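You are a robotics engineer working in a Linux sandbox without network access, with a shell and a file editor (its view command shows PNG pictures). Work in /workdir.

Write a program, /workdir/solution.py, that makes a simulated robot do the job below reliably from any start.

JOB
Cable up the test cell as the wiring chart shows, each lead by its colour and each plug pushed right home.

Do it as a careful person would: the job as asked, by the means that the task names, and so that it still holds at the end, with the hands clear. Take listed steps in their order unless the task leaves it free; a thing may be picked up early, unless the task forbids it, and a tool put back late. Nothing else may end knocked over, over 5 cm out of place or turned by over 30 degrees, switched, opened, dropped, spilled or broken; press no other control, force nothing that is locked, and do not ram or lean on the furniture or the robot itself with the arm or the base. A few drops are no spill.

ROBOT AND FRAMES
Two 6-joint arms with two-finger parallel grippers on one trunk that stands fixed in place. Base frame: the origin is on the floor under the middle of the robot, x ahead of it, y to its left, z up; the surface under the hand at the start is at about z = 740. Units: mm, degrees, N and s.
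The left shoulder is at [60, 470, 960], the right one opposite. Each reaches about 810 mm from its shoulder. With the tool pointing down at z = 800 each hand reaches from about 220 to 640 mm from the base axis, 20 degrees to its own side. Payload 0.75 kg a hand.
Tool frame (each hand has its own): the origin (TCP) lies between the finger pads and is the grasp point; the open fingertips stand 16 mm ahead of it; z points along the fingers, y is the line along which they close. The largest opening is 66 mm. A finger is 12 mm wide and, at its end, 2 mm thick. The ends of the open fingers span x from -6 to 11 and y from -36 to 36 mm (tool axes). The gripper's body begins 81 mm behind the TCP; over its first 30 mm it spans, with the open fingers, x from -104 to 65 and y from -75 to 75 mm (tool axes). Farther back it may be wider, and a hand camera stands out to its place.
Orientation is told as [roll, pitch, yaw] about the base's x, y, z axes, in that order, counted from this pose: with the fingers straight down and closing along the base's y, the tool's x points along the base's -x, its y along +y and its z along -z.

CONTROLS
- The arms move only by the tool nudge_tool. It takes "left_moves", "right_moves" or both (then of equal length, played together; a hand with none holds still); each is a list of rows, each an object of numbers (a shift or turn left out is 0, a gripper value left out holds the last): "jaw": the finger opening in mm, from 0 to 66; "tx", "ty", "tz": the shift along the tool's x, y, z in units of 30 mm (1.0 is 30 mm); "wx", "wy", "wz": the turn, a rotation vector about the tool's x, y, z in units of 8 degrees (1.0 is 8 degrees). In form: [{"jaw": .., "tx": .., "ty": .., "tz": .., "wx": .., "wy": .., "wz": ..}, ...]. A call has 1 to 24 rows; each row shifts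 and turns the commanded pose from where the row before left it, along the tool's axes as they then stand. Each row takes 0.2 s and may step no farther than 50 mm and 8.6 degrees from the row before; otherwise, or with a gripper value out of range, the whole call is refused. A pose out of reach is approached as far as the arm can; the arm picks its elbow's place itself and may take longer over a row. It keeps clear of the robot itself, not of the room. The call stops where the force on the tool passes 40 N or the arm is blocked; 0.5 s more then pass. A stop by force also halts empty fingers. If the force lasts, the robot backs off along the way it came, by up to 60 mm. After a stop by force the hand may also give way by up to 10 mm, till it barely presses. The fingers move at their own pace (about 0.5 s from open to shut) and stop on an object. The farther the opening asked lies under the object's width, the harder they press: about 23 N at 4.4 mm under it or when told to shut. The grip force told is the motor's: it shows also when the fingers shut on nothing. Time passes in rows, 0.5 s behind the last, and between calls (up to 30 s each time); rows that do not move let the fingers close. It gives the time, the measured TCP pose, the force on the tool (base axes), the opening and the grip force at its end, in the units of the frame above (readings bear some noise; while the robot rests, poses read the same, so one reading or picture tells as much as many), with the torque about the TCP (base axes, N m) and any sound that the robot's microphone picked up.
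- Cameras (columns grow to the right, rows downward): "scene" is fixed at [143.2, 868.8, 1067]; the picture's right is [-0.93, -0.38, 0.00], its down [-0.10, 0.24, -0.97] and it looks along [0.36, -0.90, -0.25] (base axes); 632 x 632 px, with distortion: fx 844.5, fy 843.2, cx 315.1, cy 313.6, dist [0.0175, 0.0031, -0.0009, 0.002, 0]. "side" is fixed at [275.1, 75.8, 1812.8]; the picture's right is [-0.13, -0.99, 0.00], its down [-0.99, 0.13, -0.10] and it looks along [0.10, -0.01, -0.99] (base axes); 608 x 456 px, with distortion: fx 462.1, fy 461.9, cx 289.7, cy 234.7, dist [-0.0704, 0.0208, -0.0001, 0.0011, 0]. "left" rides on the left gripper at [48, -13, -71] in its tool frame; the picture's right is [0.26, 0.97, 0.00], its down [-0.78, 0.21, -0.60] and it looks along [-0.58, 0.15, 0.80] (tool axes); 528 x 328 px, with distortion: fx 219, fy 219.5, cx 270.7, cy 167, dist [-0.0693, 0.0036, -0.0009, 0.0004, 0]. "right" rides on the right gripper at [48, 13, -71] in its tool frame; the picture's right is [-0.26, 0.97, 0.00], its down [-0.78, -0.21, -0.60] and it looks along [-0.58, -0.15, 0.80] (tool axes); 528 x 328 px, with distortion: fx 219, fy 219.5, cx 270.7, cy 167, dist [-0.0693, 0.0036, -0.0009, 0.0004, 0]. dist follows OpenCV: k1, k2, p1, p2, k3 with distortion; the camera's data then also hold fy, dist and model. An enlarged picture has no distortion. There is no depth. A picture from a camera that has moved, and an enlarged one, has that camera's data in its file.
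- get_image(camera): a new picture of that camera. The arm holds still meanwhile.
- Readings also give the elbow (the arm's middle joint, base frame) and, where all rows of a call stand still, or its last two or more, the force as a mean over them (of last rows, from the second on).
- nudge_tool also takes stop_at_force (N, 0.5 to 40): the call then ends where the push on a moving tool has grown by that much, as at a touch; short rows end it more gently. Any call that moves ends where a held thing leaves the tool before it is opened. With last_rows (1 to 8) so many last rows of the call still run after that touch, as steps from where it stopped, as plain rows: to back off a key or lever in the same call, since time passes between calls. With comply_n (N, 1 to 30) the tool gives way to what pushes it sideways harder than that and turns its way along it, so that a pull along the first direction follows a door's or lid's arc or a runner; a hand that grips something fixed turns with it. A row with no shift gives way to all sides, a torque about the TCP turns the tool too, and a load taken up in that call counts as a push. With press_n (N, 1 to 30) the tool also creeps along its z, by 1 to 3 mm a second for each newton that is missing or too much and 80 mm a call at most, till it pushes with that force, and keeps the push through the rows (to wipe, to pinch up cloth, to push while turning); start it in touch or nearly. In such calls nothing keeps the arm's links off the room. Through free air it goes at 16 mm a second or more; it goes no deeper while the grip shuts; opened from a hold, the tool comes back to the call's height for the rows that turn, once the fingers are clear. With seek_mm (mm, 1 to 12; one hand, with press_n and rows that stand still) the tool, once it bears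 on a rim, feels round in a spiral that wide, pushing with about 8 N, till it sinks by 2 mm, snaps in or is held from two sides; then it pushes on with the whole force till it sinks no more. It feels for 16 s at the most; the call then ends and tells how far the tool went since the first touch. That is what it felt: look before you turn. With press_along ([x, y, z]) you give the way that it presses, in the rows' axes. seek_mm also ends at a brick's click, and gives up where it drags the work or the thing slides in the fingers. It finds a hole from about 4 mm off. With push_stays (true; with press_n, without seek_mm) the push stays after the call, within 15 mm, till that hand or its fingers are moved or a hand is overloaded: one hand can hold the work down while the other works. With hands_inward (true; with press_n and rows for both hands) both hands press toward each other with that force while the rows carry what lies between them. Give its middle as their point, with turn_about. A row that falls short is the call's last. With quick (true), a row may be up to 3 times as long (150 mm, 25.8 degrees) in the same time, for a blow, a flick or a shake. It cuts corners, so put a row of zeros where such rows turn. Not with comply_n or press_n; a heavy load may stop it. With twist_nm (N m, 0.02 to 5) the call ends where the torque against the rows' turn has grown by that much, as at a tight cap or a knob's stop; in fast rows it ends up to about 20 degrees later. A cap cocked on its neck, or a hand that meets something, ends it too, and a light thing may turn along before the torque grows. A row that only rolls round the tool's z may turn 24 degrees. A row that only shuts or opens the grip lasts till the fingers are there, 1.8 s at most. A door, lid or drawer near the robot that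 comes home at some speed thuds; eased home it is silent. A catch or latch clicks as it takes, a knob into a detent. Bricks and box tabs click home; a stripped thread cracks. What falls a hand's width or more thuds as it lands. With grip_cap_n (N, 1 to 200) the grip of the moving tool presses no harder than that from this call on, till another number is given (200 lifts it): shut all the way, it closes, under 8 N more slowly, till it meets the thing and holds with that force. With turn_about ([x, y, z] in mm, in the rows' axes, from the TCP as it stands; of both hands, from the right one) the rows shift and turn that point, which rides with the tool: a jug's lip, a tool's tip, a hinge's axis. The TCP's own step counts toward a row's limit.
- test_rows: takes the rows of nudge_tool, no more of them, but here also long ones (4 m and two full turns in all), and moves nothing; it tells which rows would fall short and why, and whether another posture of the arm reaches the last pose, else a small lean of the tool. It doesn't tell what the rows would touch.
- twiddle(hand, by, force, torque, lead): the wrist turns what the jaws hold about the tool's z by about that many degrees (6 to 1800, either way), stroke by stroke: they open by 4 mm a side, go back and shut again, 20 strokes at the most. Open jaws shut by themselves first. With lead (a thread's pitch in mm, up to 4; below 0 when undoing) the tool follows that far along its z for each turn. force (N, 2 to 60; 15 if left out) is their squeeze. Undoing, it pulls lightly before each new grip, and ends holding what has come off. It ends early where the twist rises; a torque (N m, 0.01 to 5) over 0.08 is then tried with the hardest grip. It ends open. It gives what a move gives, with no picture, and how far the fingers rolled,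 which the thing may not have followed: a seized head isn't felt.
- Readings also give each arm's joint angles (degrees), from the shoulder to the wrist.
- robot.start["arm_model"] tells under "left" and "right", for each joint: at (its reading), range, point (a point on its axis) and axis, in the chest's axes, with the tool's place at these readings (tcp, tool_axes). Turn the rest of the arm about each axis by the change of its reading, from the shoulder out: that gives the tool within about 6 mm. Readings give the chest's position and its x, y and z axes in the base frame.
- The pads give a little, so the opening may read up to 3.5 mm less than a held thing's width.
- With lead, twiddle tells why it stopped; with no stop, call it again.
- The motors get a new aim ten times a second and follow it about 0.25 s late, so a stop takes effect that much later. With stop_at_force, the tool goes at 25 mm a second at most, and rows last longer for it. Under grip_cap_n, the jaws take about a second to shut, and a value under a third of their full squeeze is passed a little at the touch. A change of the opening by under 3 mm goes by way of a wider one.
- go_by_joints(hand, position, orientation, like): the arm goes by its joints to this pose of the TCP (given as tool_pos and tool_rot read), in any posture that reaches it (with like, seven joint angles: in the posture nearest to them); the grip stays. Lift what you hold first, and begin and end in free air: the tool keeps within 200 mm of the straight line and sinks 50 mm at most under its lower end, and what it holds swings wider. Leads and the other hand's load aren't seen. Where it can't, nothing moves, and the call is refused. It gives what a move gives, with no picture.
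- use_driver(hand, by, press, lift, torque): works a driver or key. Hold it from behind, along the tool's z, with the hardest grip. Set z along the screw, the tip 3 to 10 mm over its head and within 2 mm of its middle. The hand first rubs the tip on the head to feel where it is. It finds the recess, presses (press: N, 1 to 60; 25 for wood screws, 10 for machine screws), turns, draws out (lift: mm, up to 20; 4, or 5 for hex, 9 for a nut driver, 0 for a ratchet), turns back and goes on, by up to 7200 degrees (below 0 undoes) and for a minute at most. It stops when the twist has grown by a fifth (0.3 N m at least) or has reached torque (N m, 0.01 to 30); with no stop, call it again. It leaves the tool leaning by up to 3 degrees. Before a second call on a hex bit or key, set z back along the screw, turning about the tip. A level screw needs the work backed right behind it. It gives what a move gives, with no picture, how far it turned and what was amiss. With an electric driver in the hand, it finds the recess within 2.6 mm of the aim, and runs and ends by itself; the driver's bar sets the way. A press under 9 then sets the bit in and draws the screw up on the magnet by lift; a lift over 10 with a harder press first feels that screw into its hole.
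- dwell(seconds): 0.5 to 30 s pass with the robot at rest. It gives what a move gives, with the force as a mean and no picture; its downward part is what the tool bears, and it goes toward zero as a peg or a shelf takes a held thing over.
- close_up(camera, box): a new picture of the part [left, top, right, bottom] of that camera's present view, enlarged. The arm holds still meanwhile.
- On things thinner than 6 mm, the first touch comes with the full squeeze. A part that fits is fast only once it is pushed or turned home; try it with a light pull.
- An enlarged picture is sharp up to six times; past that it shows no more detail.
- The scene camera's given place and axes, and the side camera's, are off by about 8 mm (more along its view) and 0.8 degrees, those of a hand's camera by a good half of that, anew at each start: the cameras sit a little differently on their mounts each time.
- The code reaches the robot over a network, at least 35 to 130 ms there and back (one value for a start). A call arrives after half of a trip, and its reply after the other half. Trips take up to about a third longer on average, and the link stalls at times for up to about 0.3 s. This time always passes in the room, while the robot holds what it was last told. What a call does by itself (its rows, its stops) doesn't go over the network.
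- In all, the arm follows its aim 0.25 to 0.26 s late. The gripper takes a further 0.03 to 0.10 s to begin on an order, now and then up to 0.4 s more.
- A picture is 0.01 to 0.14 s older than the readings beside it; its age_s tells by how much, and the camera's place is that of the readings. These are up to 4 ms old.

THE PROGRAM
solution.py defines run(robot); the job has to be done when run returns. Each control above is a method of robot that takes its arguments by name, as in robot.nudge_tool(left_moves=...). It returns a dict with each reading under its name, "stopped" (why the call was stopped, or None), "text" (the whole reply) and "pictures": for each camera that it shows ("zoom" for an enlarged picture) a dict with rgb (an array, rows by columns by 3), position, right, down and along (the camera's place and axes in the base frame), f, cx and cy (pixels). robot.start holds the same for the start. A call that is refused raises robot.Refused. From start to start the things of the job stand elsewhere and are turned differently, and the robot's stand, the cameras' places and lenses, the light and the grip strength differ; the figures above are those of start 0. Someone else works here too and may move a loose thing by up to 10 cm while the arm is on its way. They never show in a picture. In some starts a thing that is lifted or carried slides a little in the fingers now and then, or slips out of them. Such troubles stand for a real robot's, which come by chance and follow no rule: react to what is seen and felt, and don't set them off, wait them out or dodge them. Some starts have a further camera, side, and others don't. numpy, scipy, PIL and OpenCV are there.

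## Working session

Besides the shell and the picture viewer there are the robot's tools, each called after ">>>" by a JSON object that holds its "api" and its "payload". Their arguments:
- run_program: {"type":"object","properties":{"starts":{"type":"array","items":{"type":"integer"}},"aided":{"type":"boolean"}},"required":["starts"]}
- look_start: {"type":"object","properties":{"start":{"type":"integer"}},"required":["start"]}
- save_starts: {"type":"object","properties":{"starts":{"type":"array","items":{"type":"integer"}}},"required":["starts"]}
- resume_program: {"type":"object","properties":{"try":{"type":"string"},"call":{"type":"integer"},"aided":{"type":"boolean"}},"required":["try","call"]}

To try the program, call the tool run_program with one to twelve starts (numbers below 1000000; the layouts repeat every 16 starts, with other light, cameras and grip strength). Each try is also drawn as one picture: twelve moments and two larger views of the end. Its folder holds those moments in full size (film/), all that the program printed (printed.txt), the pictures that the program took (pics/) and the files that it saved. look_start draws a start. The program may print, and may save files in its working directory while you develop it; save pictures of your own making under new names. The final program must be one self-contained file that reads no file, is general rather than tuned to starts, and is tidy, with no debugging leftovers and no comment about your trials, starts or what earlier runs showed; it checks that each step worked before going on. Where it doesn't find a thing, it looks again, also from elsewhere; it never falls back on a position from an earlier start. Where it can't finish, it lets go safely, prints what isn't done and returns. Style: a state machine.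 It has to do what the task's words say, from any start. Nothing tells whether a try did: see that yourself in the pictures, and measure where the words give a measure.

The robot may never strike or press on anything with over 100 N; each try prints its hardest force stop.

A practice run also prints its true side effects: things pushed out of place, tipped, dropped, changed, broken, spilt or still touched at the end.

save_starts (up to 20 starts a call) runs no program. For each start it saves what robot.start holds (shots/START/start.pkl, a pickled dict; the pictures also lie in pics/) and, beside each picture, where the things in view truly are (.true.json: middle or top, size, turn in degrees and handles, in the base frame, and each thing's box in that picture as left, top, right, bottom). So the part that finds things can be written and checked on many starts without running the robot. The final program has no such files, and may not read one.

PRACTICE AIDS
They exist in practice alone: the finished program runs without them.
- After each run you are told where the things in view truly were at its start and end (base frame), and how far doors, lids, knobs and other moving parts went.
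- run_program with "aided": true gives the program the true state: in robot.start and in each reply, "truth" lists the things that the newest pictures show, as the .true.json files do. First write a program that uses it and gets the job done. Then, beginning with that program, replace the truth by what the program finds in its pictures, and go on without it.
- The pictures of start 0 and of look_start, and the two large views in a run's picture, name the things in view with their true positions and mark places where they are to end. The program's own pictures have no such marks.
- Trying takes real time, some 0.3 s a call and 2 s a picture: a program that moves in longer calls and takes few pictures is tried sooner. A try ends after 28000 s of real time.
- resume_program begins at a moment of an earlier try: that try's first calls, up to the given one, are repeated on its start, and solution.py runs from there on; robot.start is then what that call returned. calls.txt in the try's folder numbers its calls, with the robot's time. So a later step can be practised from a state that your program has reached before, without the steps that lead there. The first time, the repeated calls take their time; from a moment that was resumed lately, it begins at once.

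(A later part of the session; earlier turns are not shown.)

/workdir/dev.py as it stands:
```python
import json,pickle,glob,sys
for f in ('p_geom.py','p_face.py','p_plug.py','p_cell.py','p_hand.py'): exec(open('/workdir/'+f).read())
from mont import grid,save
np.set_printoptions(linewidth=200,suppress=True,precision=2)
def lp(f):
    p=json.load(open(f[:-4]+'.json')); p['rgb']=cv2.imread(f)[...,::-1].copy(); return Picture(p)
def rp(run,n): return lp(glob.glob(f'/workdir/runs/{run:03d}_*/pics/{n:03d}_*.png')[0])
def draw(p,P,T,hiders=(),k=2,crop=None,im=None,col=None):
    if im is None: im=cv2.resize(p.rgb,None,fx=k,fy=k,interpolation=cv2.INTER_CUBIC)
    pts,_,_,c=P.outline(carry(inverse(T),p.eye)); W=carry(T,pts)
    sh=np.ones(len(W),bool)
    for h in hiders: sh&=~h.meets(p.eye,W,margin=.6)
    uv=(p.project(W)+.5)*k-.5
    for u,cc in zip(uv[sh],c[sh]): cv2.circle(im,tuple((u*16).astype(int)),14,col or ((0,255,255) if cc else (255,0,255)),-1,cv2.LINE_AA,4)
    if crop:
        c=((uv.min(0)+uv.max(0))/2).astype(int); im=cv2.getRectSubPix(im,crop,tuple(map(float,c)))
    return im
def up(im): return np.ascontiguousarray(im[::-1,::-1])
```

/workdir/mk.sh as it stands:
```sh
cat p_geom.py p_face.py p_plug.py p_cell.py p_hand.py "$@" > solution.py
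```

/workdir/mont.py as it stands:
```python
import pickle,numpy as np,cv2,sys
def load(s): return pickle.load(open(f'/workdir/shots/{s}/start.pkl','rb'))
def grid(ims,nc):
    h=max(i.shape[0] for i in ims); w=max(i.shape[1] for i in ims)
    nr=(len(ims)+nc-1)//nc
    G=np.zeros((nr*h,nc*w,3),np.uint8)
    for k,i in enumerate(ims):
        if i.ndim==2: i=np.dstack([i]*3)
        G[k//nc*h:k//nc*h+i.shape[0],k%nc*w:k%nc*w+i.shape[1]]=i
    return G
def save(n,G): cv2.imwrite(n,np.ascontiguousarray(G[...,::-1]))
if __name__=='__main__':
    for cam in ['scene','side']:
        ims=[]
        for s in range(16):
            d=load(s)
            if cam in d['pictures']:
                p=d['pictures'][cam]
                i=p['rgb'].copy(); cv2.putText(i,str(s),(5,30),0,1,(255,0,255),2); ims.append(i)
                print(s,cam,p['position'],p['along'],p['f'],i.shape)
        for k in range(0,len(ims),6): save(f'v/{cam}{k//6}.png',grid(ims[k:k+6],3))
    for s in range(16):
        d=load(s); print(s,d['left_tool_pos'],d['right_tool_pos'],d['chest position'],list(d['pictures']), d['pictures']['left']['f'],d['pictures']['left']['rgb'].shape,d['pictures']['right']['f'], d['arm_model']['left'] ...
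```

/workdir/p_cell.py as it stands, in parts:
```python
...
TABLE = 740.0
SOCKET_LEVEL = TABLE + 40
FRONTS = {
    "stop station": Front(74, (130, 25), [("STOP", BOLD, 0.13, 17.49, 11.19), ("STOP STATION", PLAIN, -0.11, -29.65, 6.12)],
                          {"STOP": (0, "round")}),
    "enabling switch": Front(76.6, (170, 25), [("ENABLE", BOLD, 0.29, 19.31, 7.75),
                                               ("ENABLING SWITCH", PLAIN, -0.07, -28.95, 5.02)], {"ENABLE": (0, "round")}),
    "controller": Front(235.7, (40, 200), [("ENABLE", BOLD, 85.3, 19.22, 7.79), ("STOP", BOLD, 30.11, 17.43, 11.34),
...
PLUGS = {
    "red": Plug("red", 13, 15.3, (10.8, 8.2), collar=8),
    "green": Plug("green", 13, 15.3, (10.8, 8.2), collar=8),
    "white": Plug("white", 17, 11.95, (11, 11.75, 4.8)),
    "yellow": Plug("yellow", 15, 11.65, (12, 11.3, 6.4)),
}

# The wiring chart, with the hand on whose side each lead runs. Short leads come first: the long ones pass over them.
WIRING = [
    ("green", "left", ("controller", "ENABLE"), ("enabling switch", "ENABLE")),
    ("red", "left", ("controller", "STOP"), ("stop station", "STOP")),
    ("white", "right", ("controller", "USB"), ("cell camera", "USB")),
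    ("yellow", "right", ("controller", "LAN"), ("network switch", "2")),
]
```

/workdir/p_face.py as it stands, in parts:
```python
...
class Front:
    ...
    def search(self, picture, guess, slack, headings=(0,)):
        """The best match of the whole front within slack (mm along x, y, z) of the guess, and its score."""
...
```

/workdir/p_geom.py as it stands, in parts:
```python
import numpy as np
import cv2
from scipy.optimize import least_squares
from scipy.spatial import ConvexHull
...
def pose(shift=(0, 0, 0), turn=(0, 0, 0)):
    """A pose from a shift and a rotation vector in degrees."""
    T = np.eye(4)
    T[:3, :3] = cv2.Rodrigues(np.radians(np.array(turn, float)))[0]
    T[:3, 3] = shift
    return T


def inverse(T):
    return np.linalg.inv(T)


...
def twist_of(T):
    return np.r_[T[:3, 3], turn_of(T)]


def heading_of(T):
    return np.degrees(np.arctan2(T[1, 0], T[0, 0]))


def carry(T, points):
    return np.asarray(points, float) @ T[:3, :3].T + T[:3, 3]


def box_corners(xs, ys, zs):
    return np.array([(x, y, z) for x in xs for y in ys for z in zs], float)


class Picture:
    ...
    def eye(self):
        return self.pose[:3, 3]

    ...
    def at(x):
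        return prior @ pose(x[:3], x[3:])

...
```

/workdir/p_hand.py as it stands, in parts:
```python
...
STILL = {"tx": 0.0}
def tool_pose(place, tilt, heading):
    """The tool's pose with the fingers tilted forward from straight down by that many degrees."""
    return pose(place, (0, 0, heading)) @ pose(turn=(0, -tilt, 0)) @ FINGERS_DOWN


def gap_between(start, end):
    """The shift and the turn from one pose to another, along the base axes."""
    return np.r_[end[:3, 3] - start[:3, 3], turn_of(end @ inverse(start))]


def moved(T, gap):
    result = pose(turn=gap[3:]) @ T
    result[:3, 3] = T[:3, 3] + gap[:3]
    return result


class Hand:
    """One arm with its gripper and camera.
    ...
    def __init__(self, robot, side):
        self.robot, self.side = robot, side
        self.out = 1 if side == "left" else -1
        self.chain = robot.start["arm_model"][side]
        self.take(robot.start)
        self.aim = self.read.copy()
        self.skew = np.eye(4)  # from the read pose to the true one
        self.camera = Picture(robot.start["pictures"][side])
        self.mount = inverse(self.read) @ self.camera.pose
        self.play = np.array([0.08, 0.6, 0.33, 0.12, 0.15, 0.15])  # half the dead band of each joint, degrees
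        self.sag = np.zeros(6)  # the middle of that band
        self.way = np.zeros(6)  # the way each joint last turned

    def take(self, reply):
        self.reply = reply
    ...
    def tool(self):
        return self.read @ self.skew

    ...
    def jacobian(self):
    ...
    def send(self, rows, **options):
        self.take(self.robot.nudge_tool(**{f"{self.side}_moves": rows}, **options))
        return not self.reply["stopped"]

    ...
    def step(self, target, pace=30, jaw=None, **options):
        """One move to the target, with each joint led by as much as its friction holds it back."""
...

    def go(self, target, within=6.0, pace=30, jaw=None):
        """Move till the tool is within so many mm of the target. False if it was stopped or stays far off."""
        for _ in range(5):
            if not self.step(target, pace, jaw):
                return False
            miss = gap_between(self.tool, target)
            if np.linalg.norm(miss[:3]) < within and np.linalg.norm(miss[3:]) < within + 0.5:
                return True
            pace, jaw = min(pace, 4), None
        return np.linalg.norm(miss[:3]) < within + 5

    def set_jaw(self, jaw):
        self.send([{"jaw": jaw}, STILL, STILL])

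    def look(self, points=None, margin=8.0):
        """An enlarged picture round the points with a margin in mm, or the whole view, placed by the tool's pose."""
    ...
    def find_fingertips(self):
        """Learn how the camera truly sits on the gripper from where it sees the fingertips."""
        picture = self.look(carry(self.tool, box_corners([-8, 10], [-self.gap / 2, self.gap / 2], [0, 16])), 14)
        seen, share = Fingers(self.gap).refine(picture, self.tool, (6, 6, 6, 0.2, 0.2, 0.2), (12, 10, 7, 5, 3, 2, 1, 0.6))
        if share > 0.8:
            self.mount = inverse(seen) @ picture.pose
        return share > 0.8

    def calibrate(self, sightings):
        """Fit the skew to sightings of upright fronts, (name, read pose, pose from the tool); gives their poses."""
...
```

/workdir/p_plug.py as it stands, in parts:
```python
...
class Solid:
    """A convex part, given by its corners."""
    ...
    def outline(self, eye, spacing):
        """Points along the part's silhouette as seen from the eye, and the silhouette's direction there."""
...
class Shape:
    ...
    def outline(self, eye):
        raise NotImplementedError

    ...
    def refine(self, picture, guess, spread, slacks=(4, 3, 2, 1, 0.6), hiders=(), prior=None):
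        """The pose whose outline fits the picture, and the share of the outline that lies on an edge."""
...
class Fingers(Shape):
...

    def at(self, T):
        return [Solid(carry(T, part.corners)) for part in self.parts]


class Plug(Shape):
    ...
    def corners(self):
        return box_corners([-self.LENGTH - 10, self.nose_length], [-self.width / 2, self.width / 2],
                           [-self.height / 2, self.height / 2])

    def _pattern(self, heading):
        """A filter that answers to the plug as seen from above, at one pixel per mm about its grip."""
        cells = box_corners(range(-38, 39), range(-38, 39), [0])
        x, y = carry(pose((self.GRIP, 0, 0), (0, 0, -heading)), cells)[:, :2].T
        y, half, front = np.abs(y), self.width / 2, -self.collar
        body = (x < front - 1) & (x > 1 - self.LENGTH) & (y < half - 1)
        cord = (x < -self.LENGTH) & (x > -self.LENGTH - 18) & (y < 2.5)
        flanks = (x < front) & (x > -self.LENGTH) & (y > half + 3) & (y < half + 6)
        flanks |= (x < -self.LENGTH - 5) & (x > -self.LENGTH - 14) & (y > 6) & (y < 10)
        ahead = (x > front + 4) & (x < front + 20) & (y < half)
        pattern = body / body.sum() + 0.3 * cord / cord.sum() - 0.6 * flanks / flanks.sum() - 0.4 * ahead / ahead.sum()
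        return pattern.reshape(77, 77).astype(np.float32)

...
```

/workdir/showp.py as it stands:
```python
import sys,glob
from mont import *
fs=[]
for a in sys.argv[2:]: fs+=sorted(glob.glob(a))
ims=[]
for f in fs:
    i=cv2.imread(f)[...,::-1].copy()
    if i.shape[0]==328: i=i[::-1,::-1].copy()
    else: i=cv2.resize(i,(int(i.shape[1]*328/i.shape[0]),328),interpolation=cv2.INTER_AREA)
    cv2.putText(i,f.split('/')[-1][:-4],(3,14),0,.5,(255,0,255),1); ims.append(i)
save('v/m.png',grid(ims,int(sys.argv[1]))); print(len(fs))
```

>>> {"api": "resume_program", "payload": {"try": "012_start0", "call": 49}}

```text
start 0: the program ran to its end; ended at 180 s after 100 calls; force stops 0; side effects: cell green lead a is still touched; picture: runs/014_start0/film.png
truly, at the start (base frame, mm): red lead middle [357.0, 366.0, 743.0]; red plug middle [487.0, 315.0, 747.0], turned -130.0 degrees; red plug middle [429.0, 246.0, 747.0], turned -130.0 degrees; green lead middle [361.0, 183.0, 743.0]; green plug middle [500.0, 170.0, 747.0], turned -114.0 degrees; green plug middle [464.0, 88.0, 747.0], turned -114.0 degrees; white lead middle [326.0, -5.0, 743.0]; white plug middle [466.0, 1.0, 746.0], turned -106.0 degrees; white plug middle [441.0, -85.0, 746.0], turned -106.0 degrees; yellow lead middle [278.0, -182.0, 743.0]; yellow plug middle [410.0, -228.0, 746.0], turned -128.0 degrees; yellow plug middle [355.0, -299.0, 746.0], turned -128.0 degrees
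truly, at the end (base frame, mm): red lead middle [357.0, 366.0, 743.0]; red plug middle [487.0, 315.0, 747.0], turned -130.0 degrees; red plug middle [429.0, 246.0, 747.0], turned -130.0 degrees; green lead middle [367.0, 189.0, 748.0]; green plug middle [522.0, 204.0, 767.0], turned -97.0 degrees; green plug middle [464.0, 88.0, 747.0], turned -113.0 degrees; white lead middle [326.0, -5.0, 743.0]; white plug middle [466.0, 1.0, 746.0], turned -106.0 degrees; white plug middle [441.0, -85.0, 746.0], turned -106.0 degrees; yellow lead middle [278.0, -182.0, 743.0]; yellow plug middle [410.0, -228.0, 746.0], turned -128.0 degrees; yellow plug middle [355.0, -299.0, 746.0], turned -128.0 degrees; wiring chart middle [783.0, -42.0, 873.0], turned -100.0 degrees
 0.37] [-12.6   7.6   3.5] []
   after [ 6.91 -0.43 -0.64  0.09  0.48  0.37] [-13.    6.8   3.4]
   back [-12.63   2.64 -12.58   0.44   1.25   0.32] [ 9.2 -6.4 -4.3] [-2.47 -3.36 11.56 -0.42 -0.74  0.02]
offset (2, 0) [-0.83  1.84  0.22  0.17  0.05 -0.08] [-7.1  5.6  1.1]
   pressed [ 4.8  -0.33 -1.15  0.41  0.52 -0.34] [-12.3   5.6   2.4] []
   after [ 4.9  -0.32 -1.14  0.41  0.52 -0.34] [-11.6   6.    1.9]
   back [-13.08   4.13 -12.11   0.73   1.11   0.02] [ 9.2 -5.6 -4.8] [-4.17 -4.36 10.66 -0.39 -0.54 -0.38]
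offset (-2, 0) [-0.7  -2.24  0.46  0.07 -0.04 -0.01] [-8.2  5.3  2.1]
   pressed [ 2.2  -3.34 -2.64  0.32  0.84  0.01] [-12.9   6.9   2.4] []
   after [ 2.21 -3.34 -2.74  0.32  0.84  0.01] [-13.    7.1   2.9]
   back [-14.94   0.86 -12.53   0.63   1.13   0.19] [ 9.2 -6.6 -3.3] [-4.97 -4.06  9.66 -0.34 -0.24 -0.18]
offset (0, 2) [-1.07 -0.15  1.3  -0.02  0.06 -0.04] [-7.8  4.9  1. ]
   pressed [ 4.98 -0.45 -0.7   0.12  0.66  0.06] [-12.7   7.3   2.1] []
   after [ 5.18 -0.43 -0.69  0.12  0.66  0.06] [-12.5   7.4   3.1]
   back [-13.68   2.3  -10.4    0.44   1.25   0.22] [ 8.6 -6.8 -4. ] [-3.17 -2.76  9.46 -0.39 -0.54 -0.18]
offset (0, -2) [-1.14  0.03 -2.47  0.07 -0.05 -0.11] [-7.3  4.9  1.1]
   pressed [ 4.92 -0.75 -2.    0.38  0.23 -0.03] [-9.   5.6  4.9] []
   after [ 5.12 -0.72 -1.99  0.38  0.23 -0.03] [-7.2  3.7  4.6]
   back [-14.85   2.8  -14.12   0.92   0.89  -0.1 ] [ 9.6 -4.9 -4.3] [-2.07 -3.86 11.76 -0.6  -0.6   0.07]
offset (3, 0) [-1.75  3.47 -0.14 -0.09  0.36 -0.19] [-6.9  4.8  1.1]
   pressed [ 2.42  1.64 -2.42  0.05  1.17  0.11] [-15.5   7.4   3.3] []
   after [ 2.47  1.33 -2.7   0.05  1.17  0.11] [-14.8   7.2   3.1]
   back [-13.9    5.72 -12.27   0.36   1.46   0.28] [ 8.6 -5.1 -4.2] [-5.77 -4.16  9.46 -0.34 -0.24 -0.18]
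offset (0, 3) [-1.04  0.88  2.92  0.08  0.16 -0.02] [-8.3  4.6  1.5]
   pressed [ 2.37 -1.22 -0.21  0.35  1.04 -0.1 ] [-14.7   7.6   3.6] []
   after [ 2.39 -1.33 -0.41  0.35  1.04 -0.1 ] [-14.6   7.4   2.8]
   back [-14.76   2.91 -10.2    0.64   1.33   0.18] [ 8.9 -5.3 -4.7] [-4.97 -4.06  9.66 -0.34 -0.24 -0.28]
offset (0, -3) [-2.62  0.01 -3.11 -0.23 -0.12 -0.1 ] [-6.1  3.7  2.7]
   pressed [ 6.75 -0.72 -2.53 -0.21  0.18  0.09] [-12.5   6.8   4.5] []
   after [ 6.94 -0.7  -2.53 -0.21  0.18  0.09] [-11.8   7.5   4.9]
   back [-12.44   2.02 -15.04   0.23   0.96   0.18] [ 9.8 -5.3 -4.3] [-2.57 -2.96 12.16 -0.52 -0.72 -0.11]
 held [-0.25  0.33  2.8  -1.12 -2.99  0.55] change [-0.31  0.03  1.64 -1.54 -4.26  0.19] 0.95
```

```bash
cd /workdir && cat runs/014_start0/printed.txt; python showp.py 6 'runs/014_start0/pics/*zoom.png'
```

```text
offset (1, 0) [-1.2   0.49  0.26 -0.02  0.06 -0.04] [-8.4  5.   1.9]
   pressed [ 6.7  -0.45 -0.15  0.1   0.46  0.07] [-12.6   6.5   4. ] []
   after [ 6.79 -0.44 -0.19  0.11  0.56  0.06] [-12.4   6.4   4.4]
   back [-12.36   3.84 -12.33   0.44   1.25   0.22] [ 7.8 -6.3 -4.6] [-2.97 -4.46 11.76 -0.41 -0.64 -0.18]
offset (-1, 0) [-0.52 -1.28  0.57 -0.02  0.06 -0.14] [-8.9  4.3  0.4]
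   pressed [ 5.32 -0.56 -0.93  0.2   0.56  0.2 ] [-13.    7.5   2.4] []
   after [ 5.53 -0.67 -0.92  0.1   0.57  0.16] [-11.7   6.3   3. ]
   back [-14.     1.78 -11.19   0.45   1.24   0.13] [ 8.3 -6.5 -4.3] [-2.47 -2.66  9.96 -0.41 -0.64  0.02]
offset (0, 1) [-2.52 -0.52  0.76 -0.02  0.06 -0.04] [-6.9  3.9  2.5]
   pressed [ 4.65 -0.61 -0.63  0.18  0.25  0.01] [-11.3   6.5   1.8] []
   after [ 4.75 -0.6  -0.63  0.18  0.25  0.01] [-12.    6.1   1.6]
   back [-14.01   2.19 -10.48   0.52   0.93   0.07] [ 9.4 -5.4 -4. ] [-3.27 -2.86  9.56 -0.41 -0.64 -0.08]
offset (0, -1) [-1.01 -0.01 -0.47 -0.04 -0.02  0.26] [-7.8  5.   1.1]
   pressed [ 6.81 -0.44 -0.64  0.09  0.48  0.37] [-12.6   7.6   3.5] []
   after [ 6.91 -0.43 -0.64  0.09  0.48  0.37] [-13.    6.8   3.4]
   back [-12.63   2.64 -12.58   0.44   1.25   0.32] [ 9.2 -6.4 -4.3] [-2.47 -3.36 11.56 -0.42 -0.74  0.02]
offset (2, 0) [-0.83  1.84  0.22  0.17  0.05 -0.08] [-7.1  5.6  1.1]
   pressed [ 4.8  -0.33 -1.15  0.41  0.52 -0.34] [-12.3   5.6   2.4] []
   after [ 4.9  -0.32 -1.14  0.41  0.52 -0.34] [-11.6   6.    1.9]
   back [-13.08   4.13 -12.11   0.73   1.11   0.02] [ 9.2 -5.6 -4.8] [-4.17 -4.36 10.66 -0.39 -0.54 -0.38]
offset (-2, 0) [-0.7  -2.24  0.46  0.07 -0.04 -0.01] [-8.2  5.3  2.1]
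   pressed [ 2.2  -3.34 -2.64  0.32  0.84  0.01] [-12.9   6.9   2.4] []
   after [ 2.21 -3.34 -2.74  0.32  0.84  0.01] [-13.    7.1   2.9]
   back [-14.94   0.86 -12.53   0.63   1.13   0.19] [ 9.2 -6.6 -3.3] [-4.97 -4.06  9.66 -0.34 -0.24 -0.18]
offset (0, 2) [-1.07 -0.15  1.3  -0.02  0.06 -0.04] [-7.8  4.9  1. ]
   pressed [ 4.98 -0.45 -0.7   0.12  0.66  0.06] [-12.7   7.3   2.1] []
   after [ 5.18 -0.43 -0.69  0.12  0.66  0.06] [-12.5   7.4   3.1]
   back [-13.68   2.3  -10.4    0.44   1.25   0.22] [ 8.6 -6.8 -4. ] [-3.17 -2.76  9.46 -0.39 -0.54 -0.18]
offset (0, -2) [-1.14  0.03 -2.47  0.07 -0.05 -0.11] [-7.3  4.9  1.1]
   pressed [ 4.92 -0.75 -2.    0.38  0.23 -0.03] [-9.   5.6  4.9] []
   after [ 5.12 -0.72 -1.99  0.38  0.23 -0.03] [-7.2  3.7  4.6]
   back [-14.85   2.8  -14.12   0.92   0.89  -0.1 ] [ 9.6 -4.9 -4.3] [-2.07 -3.86 11.76 -0.6  -0.6   0.07]
offset (3, 0) [-1.75  3.47 -0.14 -0.09  0.36 -0.19] [-6.9  4.8  1.1]
   pressed [ 2.42  1.64 -2.42  0.05  1.17  0.11] [-15.5   7.4   3.3] []
   after [ 2.47  1.33 -2.7   0.05  1.17  0.11] [-14.8   7.2   3.1]
   back [-13.9    5.72 -12.27   0.36   1.46   0.28] [ 8.6 -5.1 -4.2] [-5.77 -4.16  9.46 -0.34 -0.24 -0.18]
offset (0, 3) [-1.04  0.88  2.92  0.08  0.16 -0.02] [-8.3  4.6  1.5]
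   pressed [ 2.37 -1.22 -0.21  0.35  1.04 -0.1 ] [-14.7   7.6   3.6] []
   after [ 2.39 -1.33 -0.41  0.35  1.04 -0.1 ] [-14.6   7.4   2.8]
   back [-14.76   2.91 -10.2    0.64   1.33   0.18] [ 8.9 -5.3 -4.7] [-4.97 -4.06  9.66 -0.34 -0.24 -0.28]
offset (0, -3) [-2.62  0.01 -3.11 -0.23 -0.12 -0.1 ] [-6.1  3.7  2.7]
   pressed [ 6.75 -0.72 -2.53 -0.21  0.18  0.09] [-12.5   6.8   4.5] []
   after [ 6.94 -0.7  -2.53 -0.21  0.18  0.09] [-11.8   7.5   4.9]
   back [-12.44   2.02 -15.04   0.23   0.96   0.18] [ 9.8 -5.3 -4.3] [-2.57 -2.96 12.16 -0.52 -0.72 -0.11]
 held [-0.25  0.33  2.8  -1.12 -2.99  0.55] change [-0.31  0.03  1.64 -1.54 -4.26  0.19] 0.95
12
```

```bash
cd /workdir && cat > an3.py <<'E'
from dev import *
log=pickle.load(open('runs/009_start0/log.pkl','rb'))
for g in range(4):
    L=log[33*g:33*g+33]
    lag=np.array([np.linalg.solve(l[6],gap_between(l[4],l[3])) for l in L])
    tau=np.array([l[6][:3].T@l[7]/np.radians(1)/1000+l[6][3:].T@np.array(l[8]) for l in L])
    out=[]
    for j in range(6):
        A=np.c_[tau[:,j],np.ones(len(L))];c=np.linalg.lstsq(A,lag[:,j],rcond=None)[0]
        out.append((*c,np.std(A@c-lag[:,j]),tau[:,j].std()))
    print(np.array(out).T.round(3))
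E
python an3.py
```

```text
[[-0.06 -0.27 -0.18 -1.51 -0.04  0.99]
 [-0.08 -0.2  -0.05 -0.57  0.09  0.31]
 [ 0.11  0.42  0.23  0.21  0.28  0.29]
 [ 0.3   1.02  1.59  0.12  0.85  0.06]]
[[-0.14 -0.2  -0.08 -0.36 -0.06  0.46]
 [-0.07 -0.37  0.33  0.19 -0.18 -0.06]
 [ 0.14  0.56  0.28  0.22  0.23  0.15]
 [ 0.4   1.17  1.9   0.15  1.45  0.04]]
[[ 0.03 -0.11 -0.2  -0.4  -0.06  1.12]
 [ 0.04 -0.61  0.21 -0.12 -0.09  0.07]
 [ 0.15  0.56  0.27  0.17  0.29  0.24]
 [ 0.4   1.    1.97  0.13  1.38  0.04]]
[[-0.17 -0.41 -0.17 -1.81 -0.07 -0.54]
 [ 0.01 -0.14 -0.07 -1.15  0.12  0.84]
 [ 0.14  0.25  0.15  0.22  0.18  0.35]
 [ 0.19  0.85  1.12  0.08  0.53  0.05]]
```

```bash
cd /workdir && cat > an3.py <<'E'
from dev import *
log=pickle.load(open('runs/009_start0/log.pkl','rb'))
for w in (0,.03,.1,.3,1,3):
  for g in range(4):
    L=log[33*g:33*g+33];A=[];b=[]
    for l in L:
        J=l[6].copy();J[:3]/=np.radians(1)*1000
        lag=np.linalg.solve(l[6],gap_between(l[4],l[3]))
        M=np.linalg.pinv(J[:3].T) if w==0 else (np.linalg.pinv(J.T*np.r_[1,1,1,w,w,w],rcond=1e-9) if w==3 else np.linalg.solve(J@J.T+np.diag([0,0,0,1,1,1])/w**2*.01,J))[:3]
        A.append(np.c_[-M*lag,np.eye(3)]);b.append(l[7])
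    A=np.concatenate(A);b=np.concatenate(b);c=np.linalg.lstsq(A,b,rcond=None)[0]
    print(w,g,c,np.std(A@c-b).round(2),b.std().round(2))
E
python an3.py
```

```text
0 0 [  0.92   2.41   3.53   1.24   1.92 751.56  -0.58   0.72   1.03] 1.62 2.99
0 1 [    2.39     2.85     5.04     6.19     4.93 -2168.76    -2.67     2.35     1.19] 3.0 4.52
0 2 [   0.05    1.67    4.76   -1.24    3.45 2984.75   -1.95   -1.64    1.21] 1.74 4.09
0 3 [   0.55    2.02    3.46    2.22    1.13 -693.94    0.91   -1.35    0.51] 1.23 2.51
0.03 0 [ 0.87  2.42  3.46  1.24  2.03 -0.38 -0.48  0.68  1.  ] 1.59 2.99
0.03 1 [ 2.16  2.86  4.68  6.81  4.8  15.68 -2.61  2.3   1.14] 3.0 4.52
0.03 2 [-0.75  1.85  4.55 -1.15  3.39  6.24 -2.02 -1.67  1.3 ] 1.76 4.09
0.03 3 [ 0.55  2.03  3.44  1.69  1.17  2.91  0.78 -1.25  0.55] 1.22 2.51
0.1 0 [ 0.8   2.46  2.9   1.18  2.3  -0.05 -0.56  0.7   1.1 ] 1.44 2.99
0.1 1 [ 2.21  2.83  3.52  8.96  5.7   2.94 -2.83  2.88  0.55] 2.95 4.52
0.1 2 [-0.57  1.96  3.38 -1.27  3.86  0.87 -2.27 -2.15  1.07] 1.77 4.09
0.1 3 [ 0.49  2.05  3.19  1.08  1.26  0.2   0.56 -1.05  0.62] 1.15 2.51
0.3 0 [ 0.72  2.38  2.   -1.15  0.14 -0.3  -0.76  0.54  0.77] 1.32 2.99
0.3 1 [  1.4    2.     1.52 -21.87  -3.61   1.76  -3.86   4.17   1.61] 3.21 4.52
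0.3 2 [ 0.4   1.7   1.74  0.39 -1.95 -0.06 -2.74 -2.87  0.79] 1.95 4.09
0.3 3 [ 0.28  1.99  2.61  0.7   0.5  -0.22  0.21 -0.52  0.22] 1.12 2.51
1 0 [ 0.65  2.31  1.79 -0.87 -0.2  -0.08 -0.81  0.8   0.61] 1.25 2.99
1 1 [  2.75   1.59   1.34 -15.01  -3.05   1.3   -4.06   4.03   1.08] 2.76 4.52
1 2 [ 0.49  1.46  1.39  1.59 -1.87 -0.15 -2.82 -2.95  0.31] 1.75 4.09
1 3 [ 0.24  1.96  2.41  0.11  0.26 -0.16  0.11 -0.34  0.33] 1.12 2.51
3 0 [ 0.65  2.3   1.77 -0.77 -0.22 -0.07 -0.82  0.81  0.58] 1.25 2.99
3 1 [  2.8    1.52   1.29 -14.14  -2.8    1.26  -4.09   4.06   0.94] 2.73 4.52
3 2 [ 0.49  1.42  1.35  1.51 -1.79 -0.15 -2.82 -2.96  0.24] 1.73 4.09
3 3 [ 0.23  1.96  2.38  0.09  0.24 -0.15  0.11 -0.34  0.33] 1.13 2.51
```

```bash
cd /workdir && python - <<'E'
s=open('p_hand.py').read()
s=s.replace('''    def set_jaw(self, jaw):
''','''    def press(self, way, force, rows, **options):
        """Press along a direction with that force; gives whether something was heard to snap or click home."""
        lag = gap_between(self.read, self.aim)
        self.send([STILL] * rows, press_n=force, press_along=(way @ self.tool[:3, :3]).tolist(), **options)
        self.aim = self.read.copy() if self.reply["stopped"] else moved(self.read, lag)
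        sounds = " ".join(line for line in self.reply["text"].splitlines() if line.startswith("heard"))
        return "snap" in sounds or "click" in sounds

    def set_jaw(self, jaw):
''')
s=s.replace('''    def go(self, target, within=6.0, pace=30, jaw=None):
        """Move till the tool is within so many mm of the target. False if it was stopped or stays far off."""
        for _ in range(5):
''','''    def go(self, target, within=10.0, pace=30, jaw=None, steps=4):
        """Move till the tool is within so many mm of the target. False if it was stopped or stays far off."""
        for _ in range(steps):
''')
s=s.replace('''            pace, jaw = min(pace, 4), None
''','''            pace, jaw = min(pace, 2 + np.linalg.norm(miss[:3]) / 4), None
''')
s=s.replace('''        self.way = np.zeros(6)  # the way each joint last turned
''','''        self.way = np.zeros(6)  # the way each joint last turned
        self.fronts = {}  # where this hand has seen each device's front
''')
open('p_hand.py','w').write(s)
s=open('p_plug.py').read()
s=s.replace('''    def _pattern(self, heading):''','''    def at(self, T):
        return [Solid(carry(T, part.corners)) for part in self.coloured + self.bare + [self.cord]]

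    def _pattern(self, heading):''')
open('p_plug.py','w').write(s)
s=open('p_cell.py').read()
s=s[:s.index('# The wiring chart')]+'''# The wiring chart, with the hand on whose side each lead runs. Short leads come first: the long ones pass over them.
Lead = namedtuple("Lead", "colour side sockets")
WIRING = [
    Lead("green", "left", (("controller", "ENABLE"), ("enabling switch", "ENABLE"))),
    Lead("red", "left", (("controller", "STOP"), ("stop station", "STOP"))),
    Lead("white", "right", (("controller", "USB"), ("cell camera", "USB"))),
    Lead("yellow", "right", (("controller", "LAN"), ("network switch", "2"))),
]
'''
open('p_cell.py','w').write(s)
s=open('p_geom.py').read()
s=s.replace("import numpy as np\nimport cv2\n","from collections import Counter, namedtuple\n\nimport cv2\nimport numpy as np\n")
s=s.replace('''def carry(T, points):''','''def levelled(T):
    return pose(T[:3, 3], (0, 0, heading_of(T)))


def raised(T, height):
    return pose((0, 0, height)) @ T


def carry(T, points):''')
open('p_geom.py','w').write(s)
E
cat > p_job.py <<'E'


# ---------------------------------------------------------------------------------------------
# The job, as a state machine: each state does one step, checks it and gives the next state
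# ---------------------------------------------------------------------------------------------

TILT = 15  # of the fingers on a plug: the camera then sees its nose and the socket between them
FINGERTIPS = pose((3.5, 0, 16))  # the middle of the fingers' ends, in the tool's frame
GRASPS = [(13, 4.5), (7, 7.0), (20, 6.0)]  # opening beyond the plug's width, fingertips' height over the table
MAX_PICKS = 9  # for a lead


def grasp_on(plug, T, height):
    """The tool's pose for taking a plug at T with the fingertips so high over its underside."""
    return T @ tool_pose((plug.GRIP, 0, height - plug.height / 2), TILT, 0) @ inverse(FINGERTIPS)


class Job:
    def __init__(self, robot):
        self.hands = {side: Hand(robot, side) for side in ("left", "right")}
        self.home = set()  # the sockets whose plug is home
        self.inspected = set()
        self.picks = Counter()  # tries at taking a plug, by colour
        self.troubles = Counter()  # steps that failed, by colour
        self.last_seen = {}  # where a loose plug lay, by colour
        self.hand = self.lead = self.plug = self.socket = None
        self.lying = None  # the pose of the plug to be taken
        self.held = None  # its pose in the tool's frame
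        self.pushes = 0

    def run(self):
        state = self.choose
        while state:
            state = state()

    # -- Helpers ------------------------------------------------------------------------------

    @property
    def row(self):
        """The frame of the row of devices: the controller's front."""
        return self.hand.fronts["controller"]

    def socket_pose(self, socket):
        device, name = socket
        return self.hand.fronts[device] @ pose((0, FRONTS[device].sockets[name][0], 0))

    def open_sockets(self, lead):
        return [socket for socket in lead.sockets if socket not in self.home]

    def travel(self, target, within=10.0, jaw=None):
        """Go to a pose with the empty hand, at a height that clears the leads."""
        hand = self.hand
        if hand.tool[2, 3] < SOCKET_LEVEL + 35:
            hand.step(raised(hand.tool, SOCKET_LEVEL + 55 - hand.tool[2, 3]), 20)
        return hand.go(target, within, 35, jaw)

    def park(self):
        if self.hand:
            self.travel(tool_pose((330, self.hand.out * 330, 1000), 0, 0), jaw=66)

    def take_up(self, lead):
        if self.hand is not self.hands[lead.side]:
            for self.hand in self.hands.values():
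                if self.hand.side != lead.side and self.hand.out * self.hand.tool[1, 3] < 300:
                    self.park()
        self.hand, self.lead, self.plug = self.hands[lead.side], lead, PLUGS[lead.colour]

    def trouble(self, what, state):
        print(f"{self.lead.colour} lead: {what}")
        self.troubles[self.lead.colour] += 1
        return state

    def holding(self):
        return self.plug.width - 4 < self.hand.gap < self.plug.width + 2.5

    def see_front(self, device, guess, slack):
        """Look at a whole front that lies within slack mm of the guess; its pose, or None."""
        front = FRONTS[device]
        picture = self.hand.look(carry(guess, front.outline()), slack)
        guess, _ = front.search(picture, guess, (slack, slack, slack))
        seen, marks = front.refine(picture, guess, (10, 10, 10, 5, 5, 8), (5, 3, 2, 1, 0.7), self.hand.hiders)
        return seen if len(marks) > 0.4 * len(front.marks) else None

    def see_socket(self, slack):
        """Correct the pose of the socket's front by what shows of it between the fingers."""
        hand, (device, name) = self.hand, self.socket
        front, across = FRONTS[device], FRONTS[device].sockets[name][0]
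        width = 32 if slack > 3 else 14
        picture = hand.look(carry(self.socket_pose(self.socket), box_corners([0], [-width, width], [-width, 30])), slack)
        slacks = [s for s in (7, 4, 2, 1, 0.7) if s <= slack]
        spread = (slack / 2,) * 3 + (0.2 * slack,) * 3
        hiders = hand.hiders + self.plug.at(hand.tool @ self.held)
        seen, marks = front.refine(picture, hand.fronts[device], spread, slacks, hiders, across)
        if len(marks) >= 3:
            hand.fronts[device] = seen
        return len(marks) >= 3

    def see_held(self):
        """Measure how the plug sits in the fingers, where it may have slid or turned."""
        hand, plug = self.hand, self.plug
        picture = hand.look(carry(hand.tool @ self.held, plug.corners()), 9)
        hiders, best = hand.hiders, (0.0, None)
        pivot = pose((plug.GRIP, 0, 0))
        for slide, lift, turn in [(0, 0, 0), (5, 0, 0), (-5, 0, 0), (0, 0, 14), (0, 0, -14), (0, -4, 0), (0, 4, 0),
                                  (10, 0, 0), (-10, 0, 0), (0, 0, 28), (0, 0, -28)]:
            guess = hand.tool @ self.held @ pivot @ pose((slide, 0, lift), (0, turn, 0)) @ inverse(pivot)
            seen, share = plug.refine(picture, guess, (4, 0.5, 4, 2, 8, 1.5), (3, 2, 1.5, 1, 0.6), hiders)
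            if share > best[0]:
                best = (share, seen)
            if share > 0.88:
                break
        if best[0] > 0.7:
            self.held = inverse(hand.tool) @ best[1]
        return best[0] > 0.7

    def see_lying(self, reach):
        """Measure the plug on the table, which lies within reach mm of where it was last seen."""
        hand, plug = self.hand, self.plug
        picture = hand.look(carry(self.lying, plug.corners()), reach)
        guesses = [self.lying]
        if reach > 15:
            guesses = [T for T, _ in plug.sightings(picture, levelled(self.lying), (-70, 35), (-50, 50))]
            guesses.sort(key=lambda T: np.linalg.norm(T[:2, 3] - self.lying[:2, 3]))
        for guess in guesses[:2]:
            slacks = (7, 5, 3, 2, 1, 0.6) if reach > 15 else (4, 3, 2, 1, 0.6)
            seen, share = plug.refine(picture, guess, (6, 6, 6, 3, 3, 8), slacks, hand.hiders, levelled(guess))
            if share > 0.72:
                self.lying = seen
                return True
        return False

    def nose_offset(self):
        """Where the tip of the held plug is, in the socket's frame."""
        return carry(inverse(self.socket_pose(self.socket)) @ self.hand.tool @ self.held, (self.plug.nose_length, 0, 0))

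    def before_socket(self, distance):
        """The tool's pose that holds the plug's tip so far before the socket, in line with it."""
        return self.socket_pose(self.socket) @ pose((-distance - self.plug.nose_length, 0, 0)) @ inverse(self.held)

    # -- States -------------------------------------------------------------------------------

    def choose(self):
        """Take up the next lead; one that gave trouble waits till the others have had their turn."""
        leads = [lead for lead in WIRING if self.open_sockets(lead) and self.picks[lead.colour] < MAX_PICKS]
        if not leads:
            return self.inspect
        self.take_up(min(leads, key=lambda lead: self.troubles[lead.colour] // 3))
        self.picks[self.lead.colour] += 1
        return self.find if all(device in self.hand.fronts for device, _ in self.lead.sockets) else self.survey

    def survey(self):
        """Find the fingertips and the fronts of this hand's devices, and from them the arm's own error."""
        hand = self.hand
        for y in (200, 260, 140):
            self.travel(tool_pose((330, hand.out * y, 900), 0, 0), jaw=66)
            if hand.find_fingertips():
                break
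        else:
            return self.trouble("the camera does not show the fingertips", self.choose)
        sightings, rough = [], {}

        def record(device, guess, slack):
            seen = self.see_front(device, guess, slack)
            if seen is not None:
                sightings.append((device, hand.read, inverse(hand.tool) @ seen))
                rough.update(hand.calibrate(sightings))
            return seen is not None

        for x, y in ((310, 40), (270, -30), (350, 120)):
            self.travel(tool_pose((x, hand.out * y, 890), 52, 0))
            ahead = pose((x + 225, 0, SOCKET_LEVEL))
            picture = hand.look(carry(ahead, box_corners([-60, 60], [-190, 190], [-40, 40])))
            guess, score = FRONTS["controller"].search(picture, ahead, (90, 130, 35), (-20, -10, 0, 10, 20))
            if score > 0.3 and record("controller", guess, 8):
                break
        else:
            return self.trouble("the controller is not to be seen", self.choose)

        devices = [device for lead in WIRING if lead.side == hand.side for device, _ in lead.sockets[1:]]
        for y, back in ((260, 210), (190, 250), (340, 230)):
            missing = [device for device in devices if device not in rough]
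            if missing:
                self.travel(rough["controller"] @ tool_pose((-back, hand.out * y, 110), 52, 0))
                picture = hand.look(carry(rough["controller"], box_corners([0], hand.out * np.array([120, 470]), [-45, 45])))
                for device in missing:
                    picture.pose = hand.tool @ hand.mount
                    beside = rough["controller"] @ pose((0, hand.out * 310, 0))
                    guess, score = FRONTS[device].search(picture, beside, (30, 160, 30), (-6, 0, 6))
                    if score > 0.4:
                        record(device, guess, 8)

        # The arm's error changes with its posture, so the last looks are taken in the posture for plugging in.
        distant, sightings[:] = len(sightings), []
        for device in sorted(rough, key=lambda name: -hand.out * rough[name][1, 3]):
            middle = hand.out * 55 if device == "controller" else 0
            for back, up in ((140, 60), (85, 25)):
                self.travel(rough[device] @ tool_pose((-back, middle, up), TILT + (back - 85) / 6, 0))
                if record(device, rough[device], 16):
                    hand.fronts[device] = rough[device]
        hand.fronts = {device: rough[device] for device in hand.fronts}
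        if not all(device in hand.fronts for device, _ in self.lead.sockets):
            return self.trouble("one of its devices is not to be seen", self.choose)
        return self.find

    def find(self):
        """Look over the table for the lead's loose plugs, and pair one with a socket."""
        hand, sockets = self.hand, self.open_sockets(self.lead)
        to_row = inverse(self.row)
        sockets.sort(key=lambda socket: (to_row @ self.socket_pose(socket))[1, 3])
        between = np.mean([(to_row @ self.socket_pose(socket))[:3, 3] for socket in self.lead.sockets], 0) - (100, 0, 0)
        x, y = (to_row @ self.last_seen[self.lead.colour])[:2, 3] if self.lead.colour in self.last_seen else between[:2]
        found = []
        for back, aside in ((0, 0), (0, 1), (0, -1), (1, 0), (1, 1), (1, -1), (0, 2), (0, -2)):
            middle = np.array([np.clip(x, -150, -110) - 110 * back, y + hand.out * 130 * aside])
            if not -90 < hand.out * middle[1] < 520:
                continue
            self.travel(self.row @ tool_pose((middle[0] - 70 + 30 * back, middle[1], 170), 20 - 7 * back, 0), jaw=66)
            picture = hand.look(carry(self.row, box_corners(middle[0] + np.array([-100, 100]),
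                                                            middle[1] + np.array([-170, 170]), [-35])))
            for T, score in self.plug.sightings(picture, self.row, (middle[0] - 140, -8), (middle[1] - 260, middle[1] + 260)):
                if all(np.linalg.norm(T[:2, 3] - other[:2, 3]) > 30 for other, _ in found):
                    found.append((T, score))
            if sum(score > 0.93 for _, score in found) >= len(sockets):
                break
        if not found:
            self.last_seen.pop(self.lead.colour, None)
            return self.trouble("no loose plug is to be seen", self.choose)
        plugs = [T for T, _ in sorted(found, key=lambda sighting: -sighting[1])[:len(sockets)]]
        plugs.sort(key=lambda T: (to_row @ T)[1, 3])
        pairs = list(zip(plugs, sockets)) if len(plugs) == len(sockets) else [(plugs[0], socket) for socket in sockets]
        pairs.sort(key=lambda pair: np.linalg.norm(pair[0][:2, 3] - self.socket_pose(pair[1])[:2, 3]))
        self.lying, self.socket = pairs[self.troubles[self.lead.colour] // 2 % len(plugs)]
        self.last_seen[self.lead.colour] = next((T for T in plugs if T is not self.lying), self.lying)
        return self.grasp

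    def grasp(self):
        """Come down on the plug, looking again on the way, and shut the fingers on it."""
        hand, plug = self.hand, self.plug
        room, height = GRASPS[self.troubles[self.lead.colour] % len(GRASPS)]
        self.travel(raised(grasp_on(plug, levelled(self.lying), height), 70), jaw=50)
        if not self.see_lying(32):
            return self.trouble("the plug is not where it was seen", self.choose)
        hand.go(raised(grasp_on(plug, self.lying, height), 22), 2.0, 12, plug.width + room)
        if not self.see_lying(10):
            return self.trouble("the plug is not where it was seen", self.choose)
        hand.step(raised(grasp_on(plug, self.lying, height), 9), 4)
        hand.step(grasp_on(plug, self.lying, height), 3)
        for _ in range(3):
            if not self.see_lying(8):
                return self.trouble("the plug is not between the fingers", self.choose)
            miss = twist_of(inverse(hand.tool) @ grasp_on(plug, self.lying, height))
            if np.all(np.abs(miss[:3]) < (2.5, 3.0, 1.8)):
                break
            hand.step(grasp_on(plug, self.lying, height), 2)
        # Shutting the fingers centres the plug and squares it to them.
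        nominal = inverse(grasp_on(plug, np.eye(4), height)) @ pose((plug.GRIP, 0, 0))
        offset = twist_of(inverse(hand.tool @ nominal) @ self.lying @ pose((plug.GRIP, 0, 0))) * (1, 0, 1, 0, 1, 0)
        self.held = nominal @ pose(offset[:3], offset[3:]) @ pose((-plug.GRIP, 0, 0))
        hand.set_jaw(0)
        if not self.holding():
            return self.trouble(f"the fingers shut to {hand.gap:.0f} mm, not on the plug alone", self.let_go)
        self.pushes = 0
        return self.carry

    def carry(self):
        """Lift the plug and bring it before its socket, over the plugs that are in."""
        hand = self.hand
        end = self.before_socket(60)
        far = abs((inverse(end) @ hand.tool)[1, 3]) > 45
        level = SOCKET_LEVEL + (40 if far else 20)
        lifted = raised(hand.tool, level - hand.tool[2, 3])
        ahead = (inverse(self.row) @ lifted)[0, 3] + 95
        if far and ahead > 0:
            lifted = moved(lifted, np.r_[-ahead * self.row[:3, 0], 0, 0, 0])
        arrived = hand.step(lifted, 14) and hand.step(raised(end, level - end[2, 3]), 16)
        if not self.holding():
            return self.trouble("the plug slipped out", self.let_go)
        if not arrived:
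            return self.trouble("the lead is held back", self.put_down)
        return self.align

    def align(self):
        """Bring the plug's tip up to the socket in ever shorter steps, so that no joint has to turn back."""
        hand = self.hand
        for distance, slack in ((45, 7), (24, 3), (12, 2), (6, 0), (1.5, 0)):
            if distance == 45:
                hand.go(self.before_socket(distance), 3.0, 8)
            else:
                hand.step(self.before_socket(distance), 3)
            if not self.holding():
                return self.trouble("the plug slipped out", self.let_go)
            if distance in (45, 12) and not self.see_held():
                return self.trouble("the plug sits askew in the fingers", self.put_down)
            if slack and not self.see_socket(slack) and distance == 45:
                return self.trouble("the socket is not to be seen", self.put_down)
        return self.push

    def push(self):
        """Set the tip in with a light push, then push the plug home till it snaps."""
        hand, way = self.hand, self.socket_pose(self.socket)[:3, 0]
        self.pushes += 1
        snapped = hand.press(way, 5, 6)
        if snapped or self.nose_offset()[0] > 4:
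            for force in (15, 19, 23):
                snapped = snapped or hand.press(way, force, 6)
        hand.press(way, 1, 5)
        return self.release if snapped else self.withdraw

    def withdraw(self):
        """Draw the plug back for another try."""
        hand = self.hand
        hand.step(self.before_socket(15), 4)
        if not self.holding():
            return self.trouble("the plug slipped out", self.let_go)
        if self.pushes >= 4:
            return self.trouble("the plug does not go in", self.put_down)
        return self.align

    def release(self):
        """Let go of the plug in its socket and draw the fingers off upward."""
        hand = self.hand
        hand.set_jaw(self.plug.width + 16)
        hand.step(moved(hand.tool, np.r_[-8 * self.row[:3, 0] + (0, 0, 45), 0, 0, 0]), 10)
        self.home.add(self.socket)
        self.troubles[self.lead.colour] = 0
        return self.choose

    def put_down(self):
        """Lay the plug on the table, clear of the devices."""
        hand = self.hand
        place = inverse(self.row) @ hand.tool @ self.held
        spot = self.row @ pose((min(place[0, 3], -80), place[1, 3], TABLE + self.plug.height / 2 - SOCKET_LEVEL))
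        hand.step(raised(spot, 30) @ inverse(self.held), 10)
        hand.step(raised(spot, 3) @ inverse(self.held), 6)
        return self.let_go

    def let_go(self):
        self.last_seen[self.lead.colour] = self.hand.tool
        self.hand.set_jaw(self.plug.width + 16)
        return self.choose

    def inspect(self):
        return self.finish

    def finish(self):
        for self.hand in self.hands.values():
            self.park()
        for lead in WIRING:
            for device, name in self.open_sockets(lead):
                print(f"Not done: the {lead.colour} lead is not home in socket {name} of the {device}.")
        return None


def run(robot):
    Job(robot).run()
E
cat > dbg.py <<'E'


# ---- development wrapper ----
import pickle as _pk, time as _time
np.set_printoptions(linewidth=200,suppress=True,precision=2)
_LOG=[]; _N=[0]; _STEPS=[]
def _note(tag,**k): _LOG.append((tag,_N[0],k))
def _wrap(cls,name,after):
    f=getattr(cls,name)
    def g(self,*a,**k):
        r=f(self,*a,**k); after(self,r,*a,**k); return r
    g.__name__=name; setattr(cls,name,g)
def _extra(r): return [l for l in r['text'].split('\n') if not l.startswith(('left_','right_','chest','time','left joints','right joints','stops so far'))]
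def _sent(H,r,rows,**k):
    e=_extra(H.reply)
    if e or 'press_n' in k: print(f"   [{_N[0]}]",{a:b for a,b in k.items() if a!='press_along'},'F',H.force,'gap',H.gap,e,('nose',_J[0].nose_offset()) if 'press_n' in k and _J[0].held is not None else '')
_wrap(Hand,'send',_sent)
def _stepped(H,r,target,*a,**k):
    _STEPS.append((H.side,_N[0],target,H.tool,H.read,H.aim,H.jacobian(),H.force,H.play.copy(),H.sag.copy(),_S[0]))
    if _S[0] in('grasp','align','withdraw','carry','release'): print(f"   [{_N[0]}] step to",target[:3,3].round(),'miss',gap_between(target,H.tool),'F',H.force,H.gap)
_wrap(Hand,'step',_stepped)
_wrap(Hand,'find_fingertips',lambda H,r:print('   tips',r,H.mount[:3,3]))
_wrap(Hand,'calibrate',lambda H,r,s:print('     skew',twist_of(H.skew)))
_wrap(Hand,'set_jaw',lambda H,r,j:print(f'   [{_N[0]}] jaw',j,H.gap,'F',H.force))
def _pic(p): return dict(n=p.n,pose=p.pose.copy())
def _front(F,r,pic,guess,spread,slacks=(),hiders=(),about=0):
    name=[n for n,f in FRONTS.items() if f is F][0]; A=pose((0,about,0)); H=_J[0].hand
    print(f'   [{pic.n}] front',name,twist_of(inverse(guess@A)@r[0]@A),len(r[1]),'/',len(F.marks))
    _note('front',pic=_pic(pic),name=name,guess=guess,T=r[0],marks=r[1],tool=H.tool,gap=H.gap,about=about,held=_J[0].held,colour=_J[0].lead.colour,state=_S[0],spread=spread,slacks=slacks)
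_wrap(Front,'refine',_front)
_wrap(Front,'search',lambda F,r,pic,*a:print(f'   [{pic.n}] search',round(r[1],2),twist_of(r[0])))
def _plug(P,r,pic,guess,spread,*a):
    H=_J[0].hand; nom=inverse(grasp_on(P,np.eye(4),4.5))@pose((P.GRIP,0,0))
    print(f'   [{pic.n}] plug',round(r[1],2),twist_of(r[0]),'in hand',twist_of(inverse(H.tool@nom)@r[0]@pose((P.GRIP,0,0))))
    _note('plug',pic=_pic(pic),colour=P.colour,guess=guess,T=r[0],share=r[1],tool=H.tool,gap=H.gap,state=_S[0],spread=spread)
_wrap(Plug,'refine',_plug)
_wrap(Plug,'sightings',lambda P,r,pic,fr,*a:(print(f'   [{pic.n}] sightings',[((inverse(_J[0].row)@T)[:2,3].round().tolist(),round(heading_of(inverse(_J[0].row)@T)),round(q,2)) for T,q in r]),_note('sight',pic=_pic(pic),colour=P.colour,frame=fr,span=a,found=r)))
def _looked(H,r,*a,**k): r.n=_N[0]; _PICS[r.n]=(cv2.imencode('.jpg',r.rgb,[cv2.IMWRITE_JPEG_QUALITY,97,cv2.IMWRITE_JPEG_SAMPLING_FACTOR,cv2.IMWRITE_JPEG_SAMPLING_FACTOR_444])[1],r.K,r.pose.copy(),_S[0])
_wrap(Hand,'look',_looked)
_J=[None]; _S=['']; _PICS={}
class _Robot:
    def __init__(s,r): s._r=r
    def __getattr__(s,n):
        v=getattr(s._r,n)
        if n in('start','Refused'): return v
        def g(**k): _N[0]+=1; return v(**k)
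        return g
def _run(job):
    _J[0]=job; state=job.choose
    while state:
        _S[0]=state.__name__
        print(f'[{_N[0]}] {_S[0]}',job.lead.colour if job.lead else '',job.socket if _S[0] in('grasp','push') else '',f"t={job.hand.reply['time'] if job.hand else 0}")
        state=state()
Job.run=_run
_plain=run
def run(robot):
    t=_time.time()
    try: _plain(_Robot(robot))
    finally:
        _pk.dump(dict(log=_LOG,pics=_PICS,steps=_STEPS,fronts={s:h.fronts for s,h in _J[0].hands.items()}),open('log.pkl','wb'))
        print('SUMMARY home',len(_J[0].home),'picks',dict(_J[0].picks),'real',round(_time.time()-t),'cpu',round(_time.process_time()))
E
sed -i 's/distant, sightings\[:\] = len(sightings), \[\]/sightings.clear()/' p_job.py
sed -i "s/'p_hand.py')/'p_hand.py','p_job.py')/" dev.py
sh mk.sh p_job.py dbg.py; python -c "import solution"
```

```text
(no output)
```

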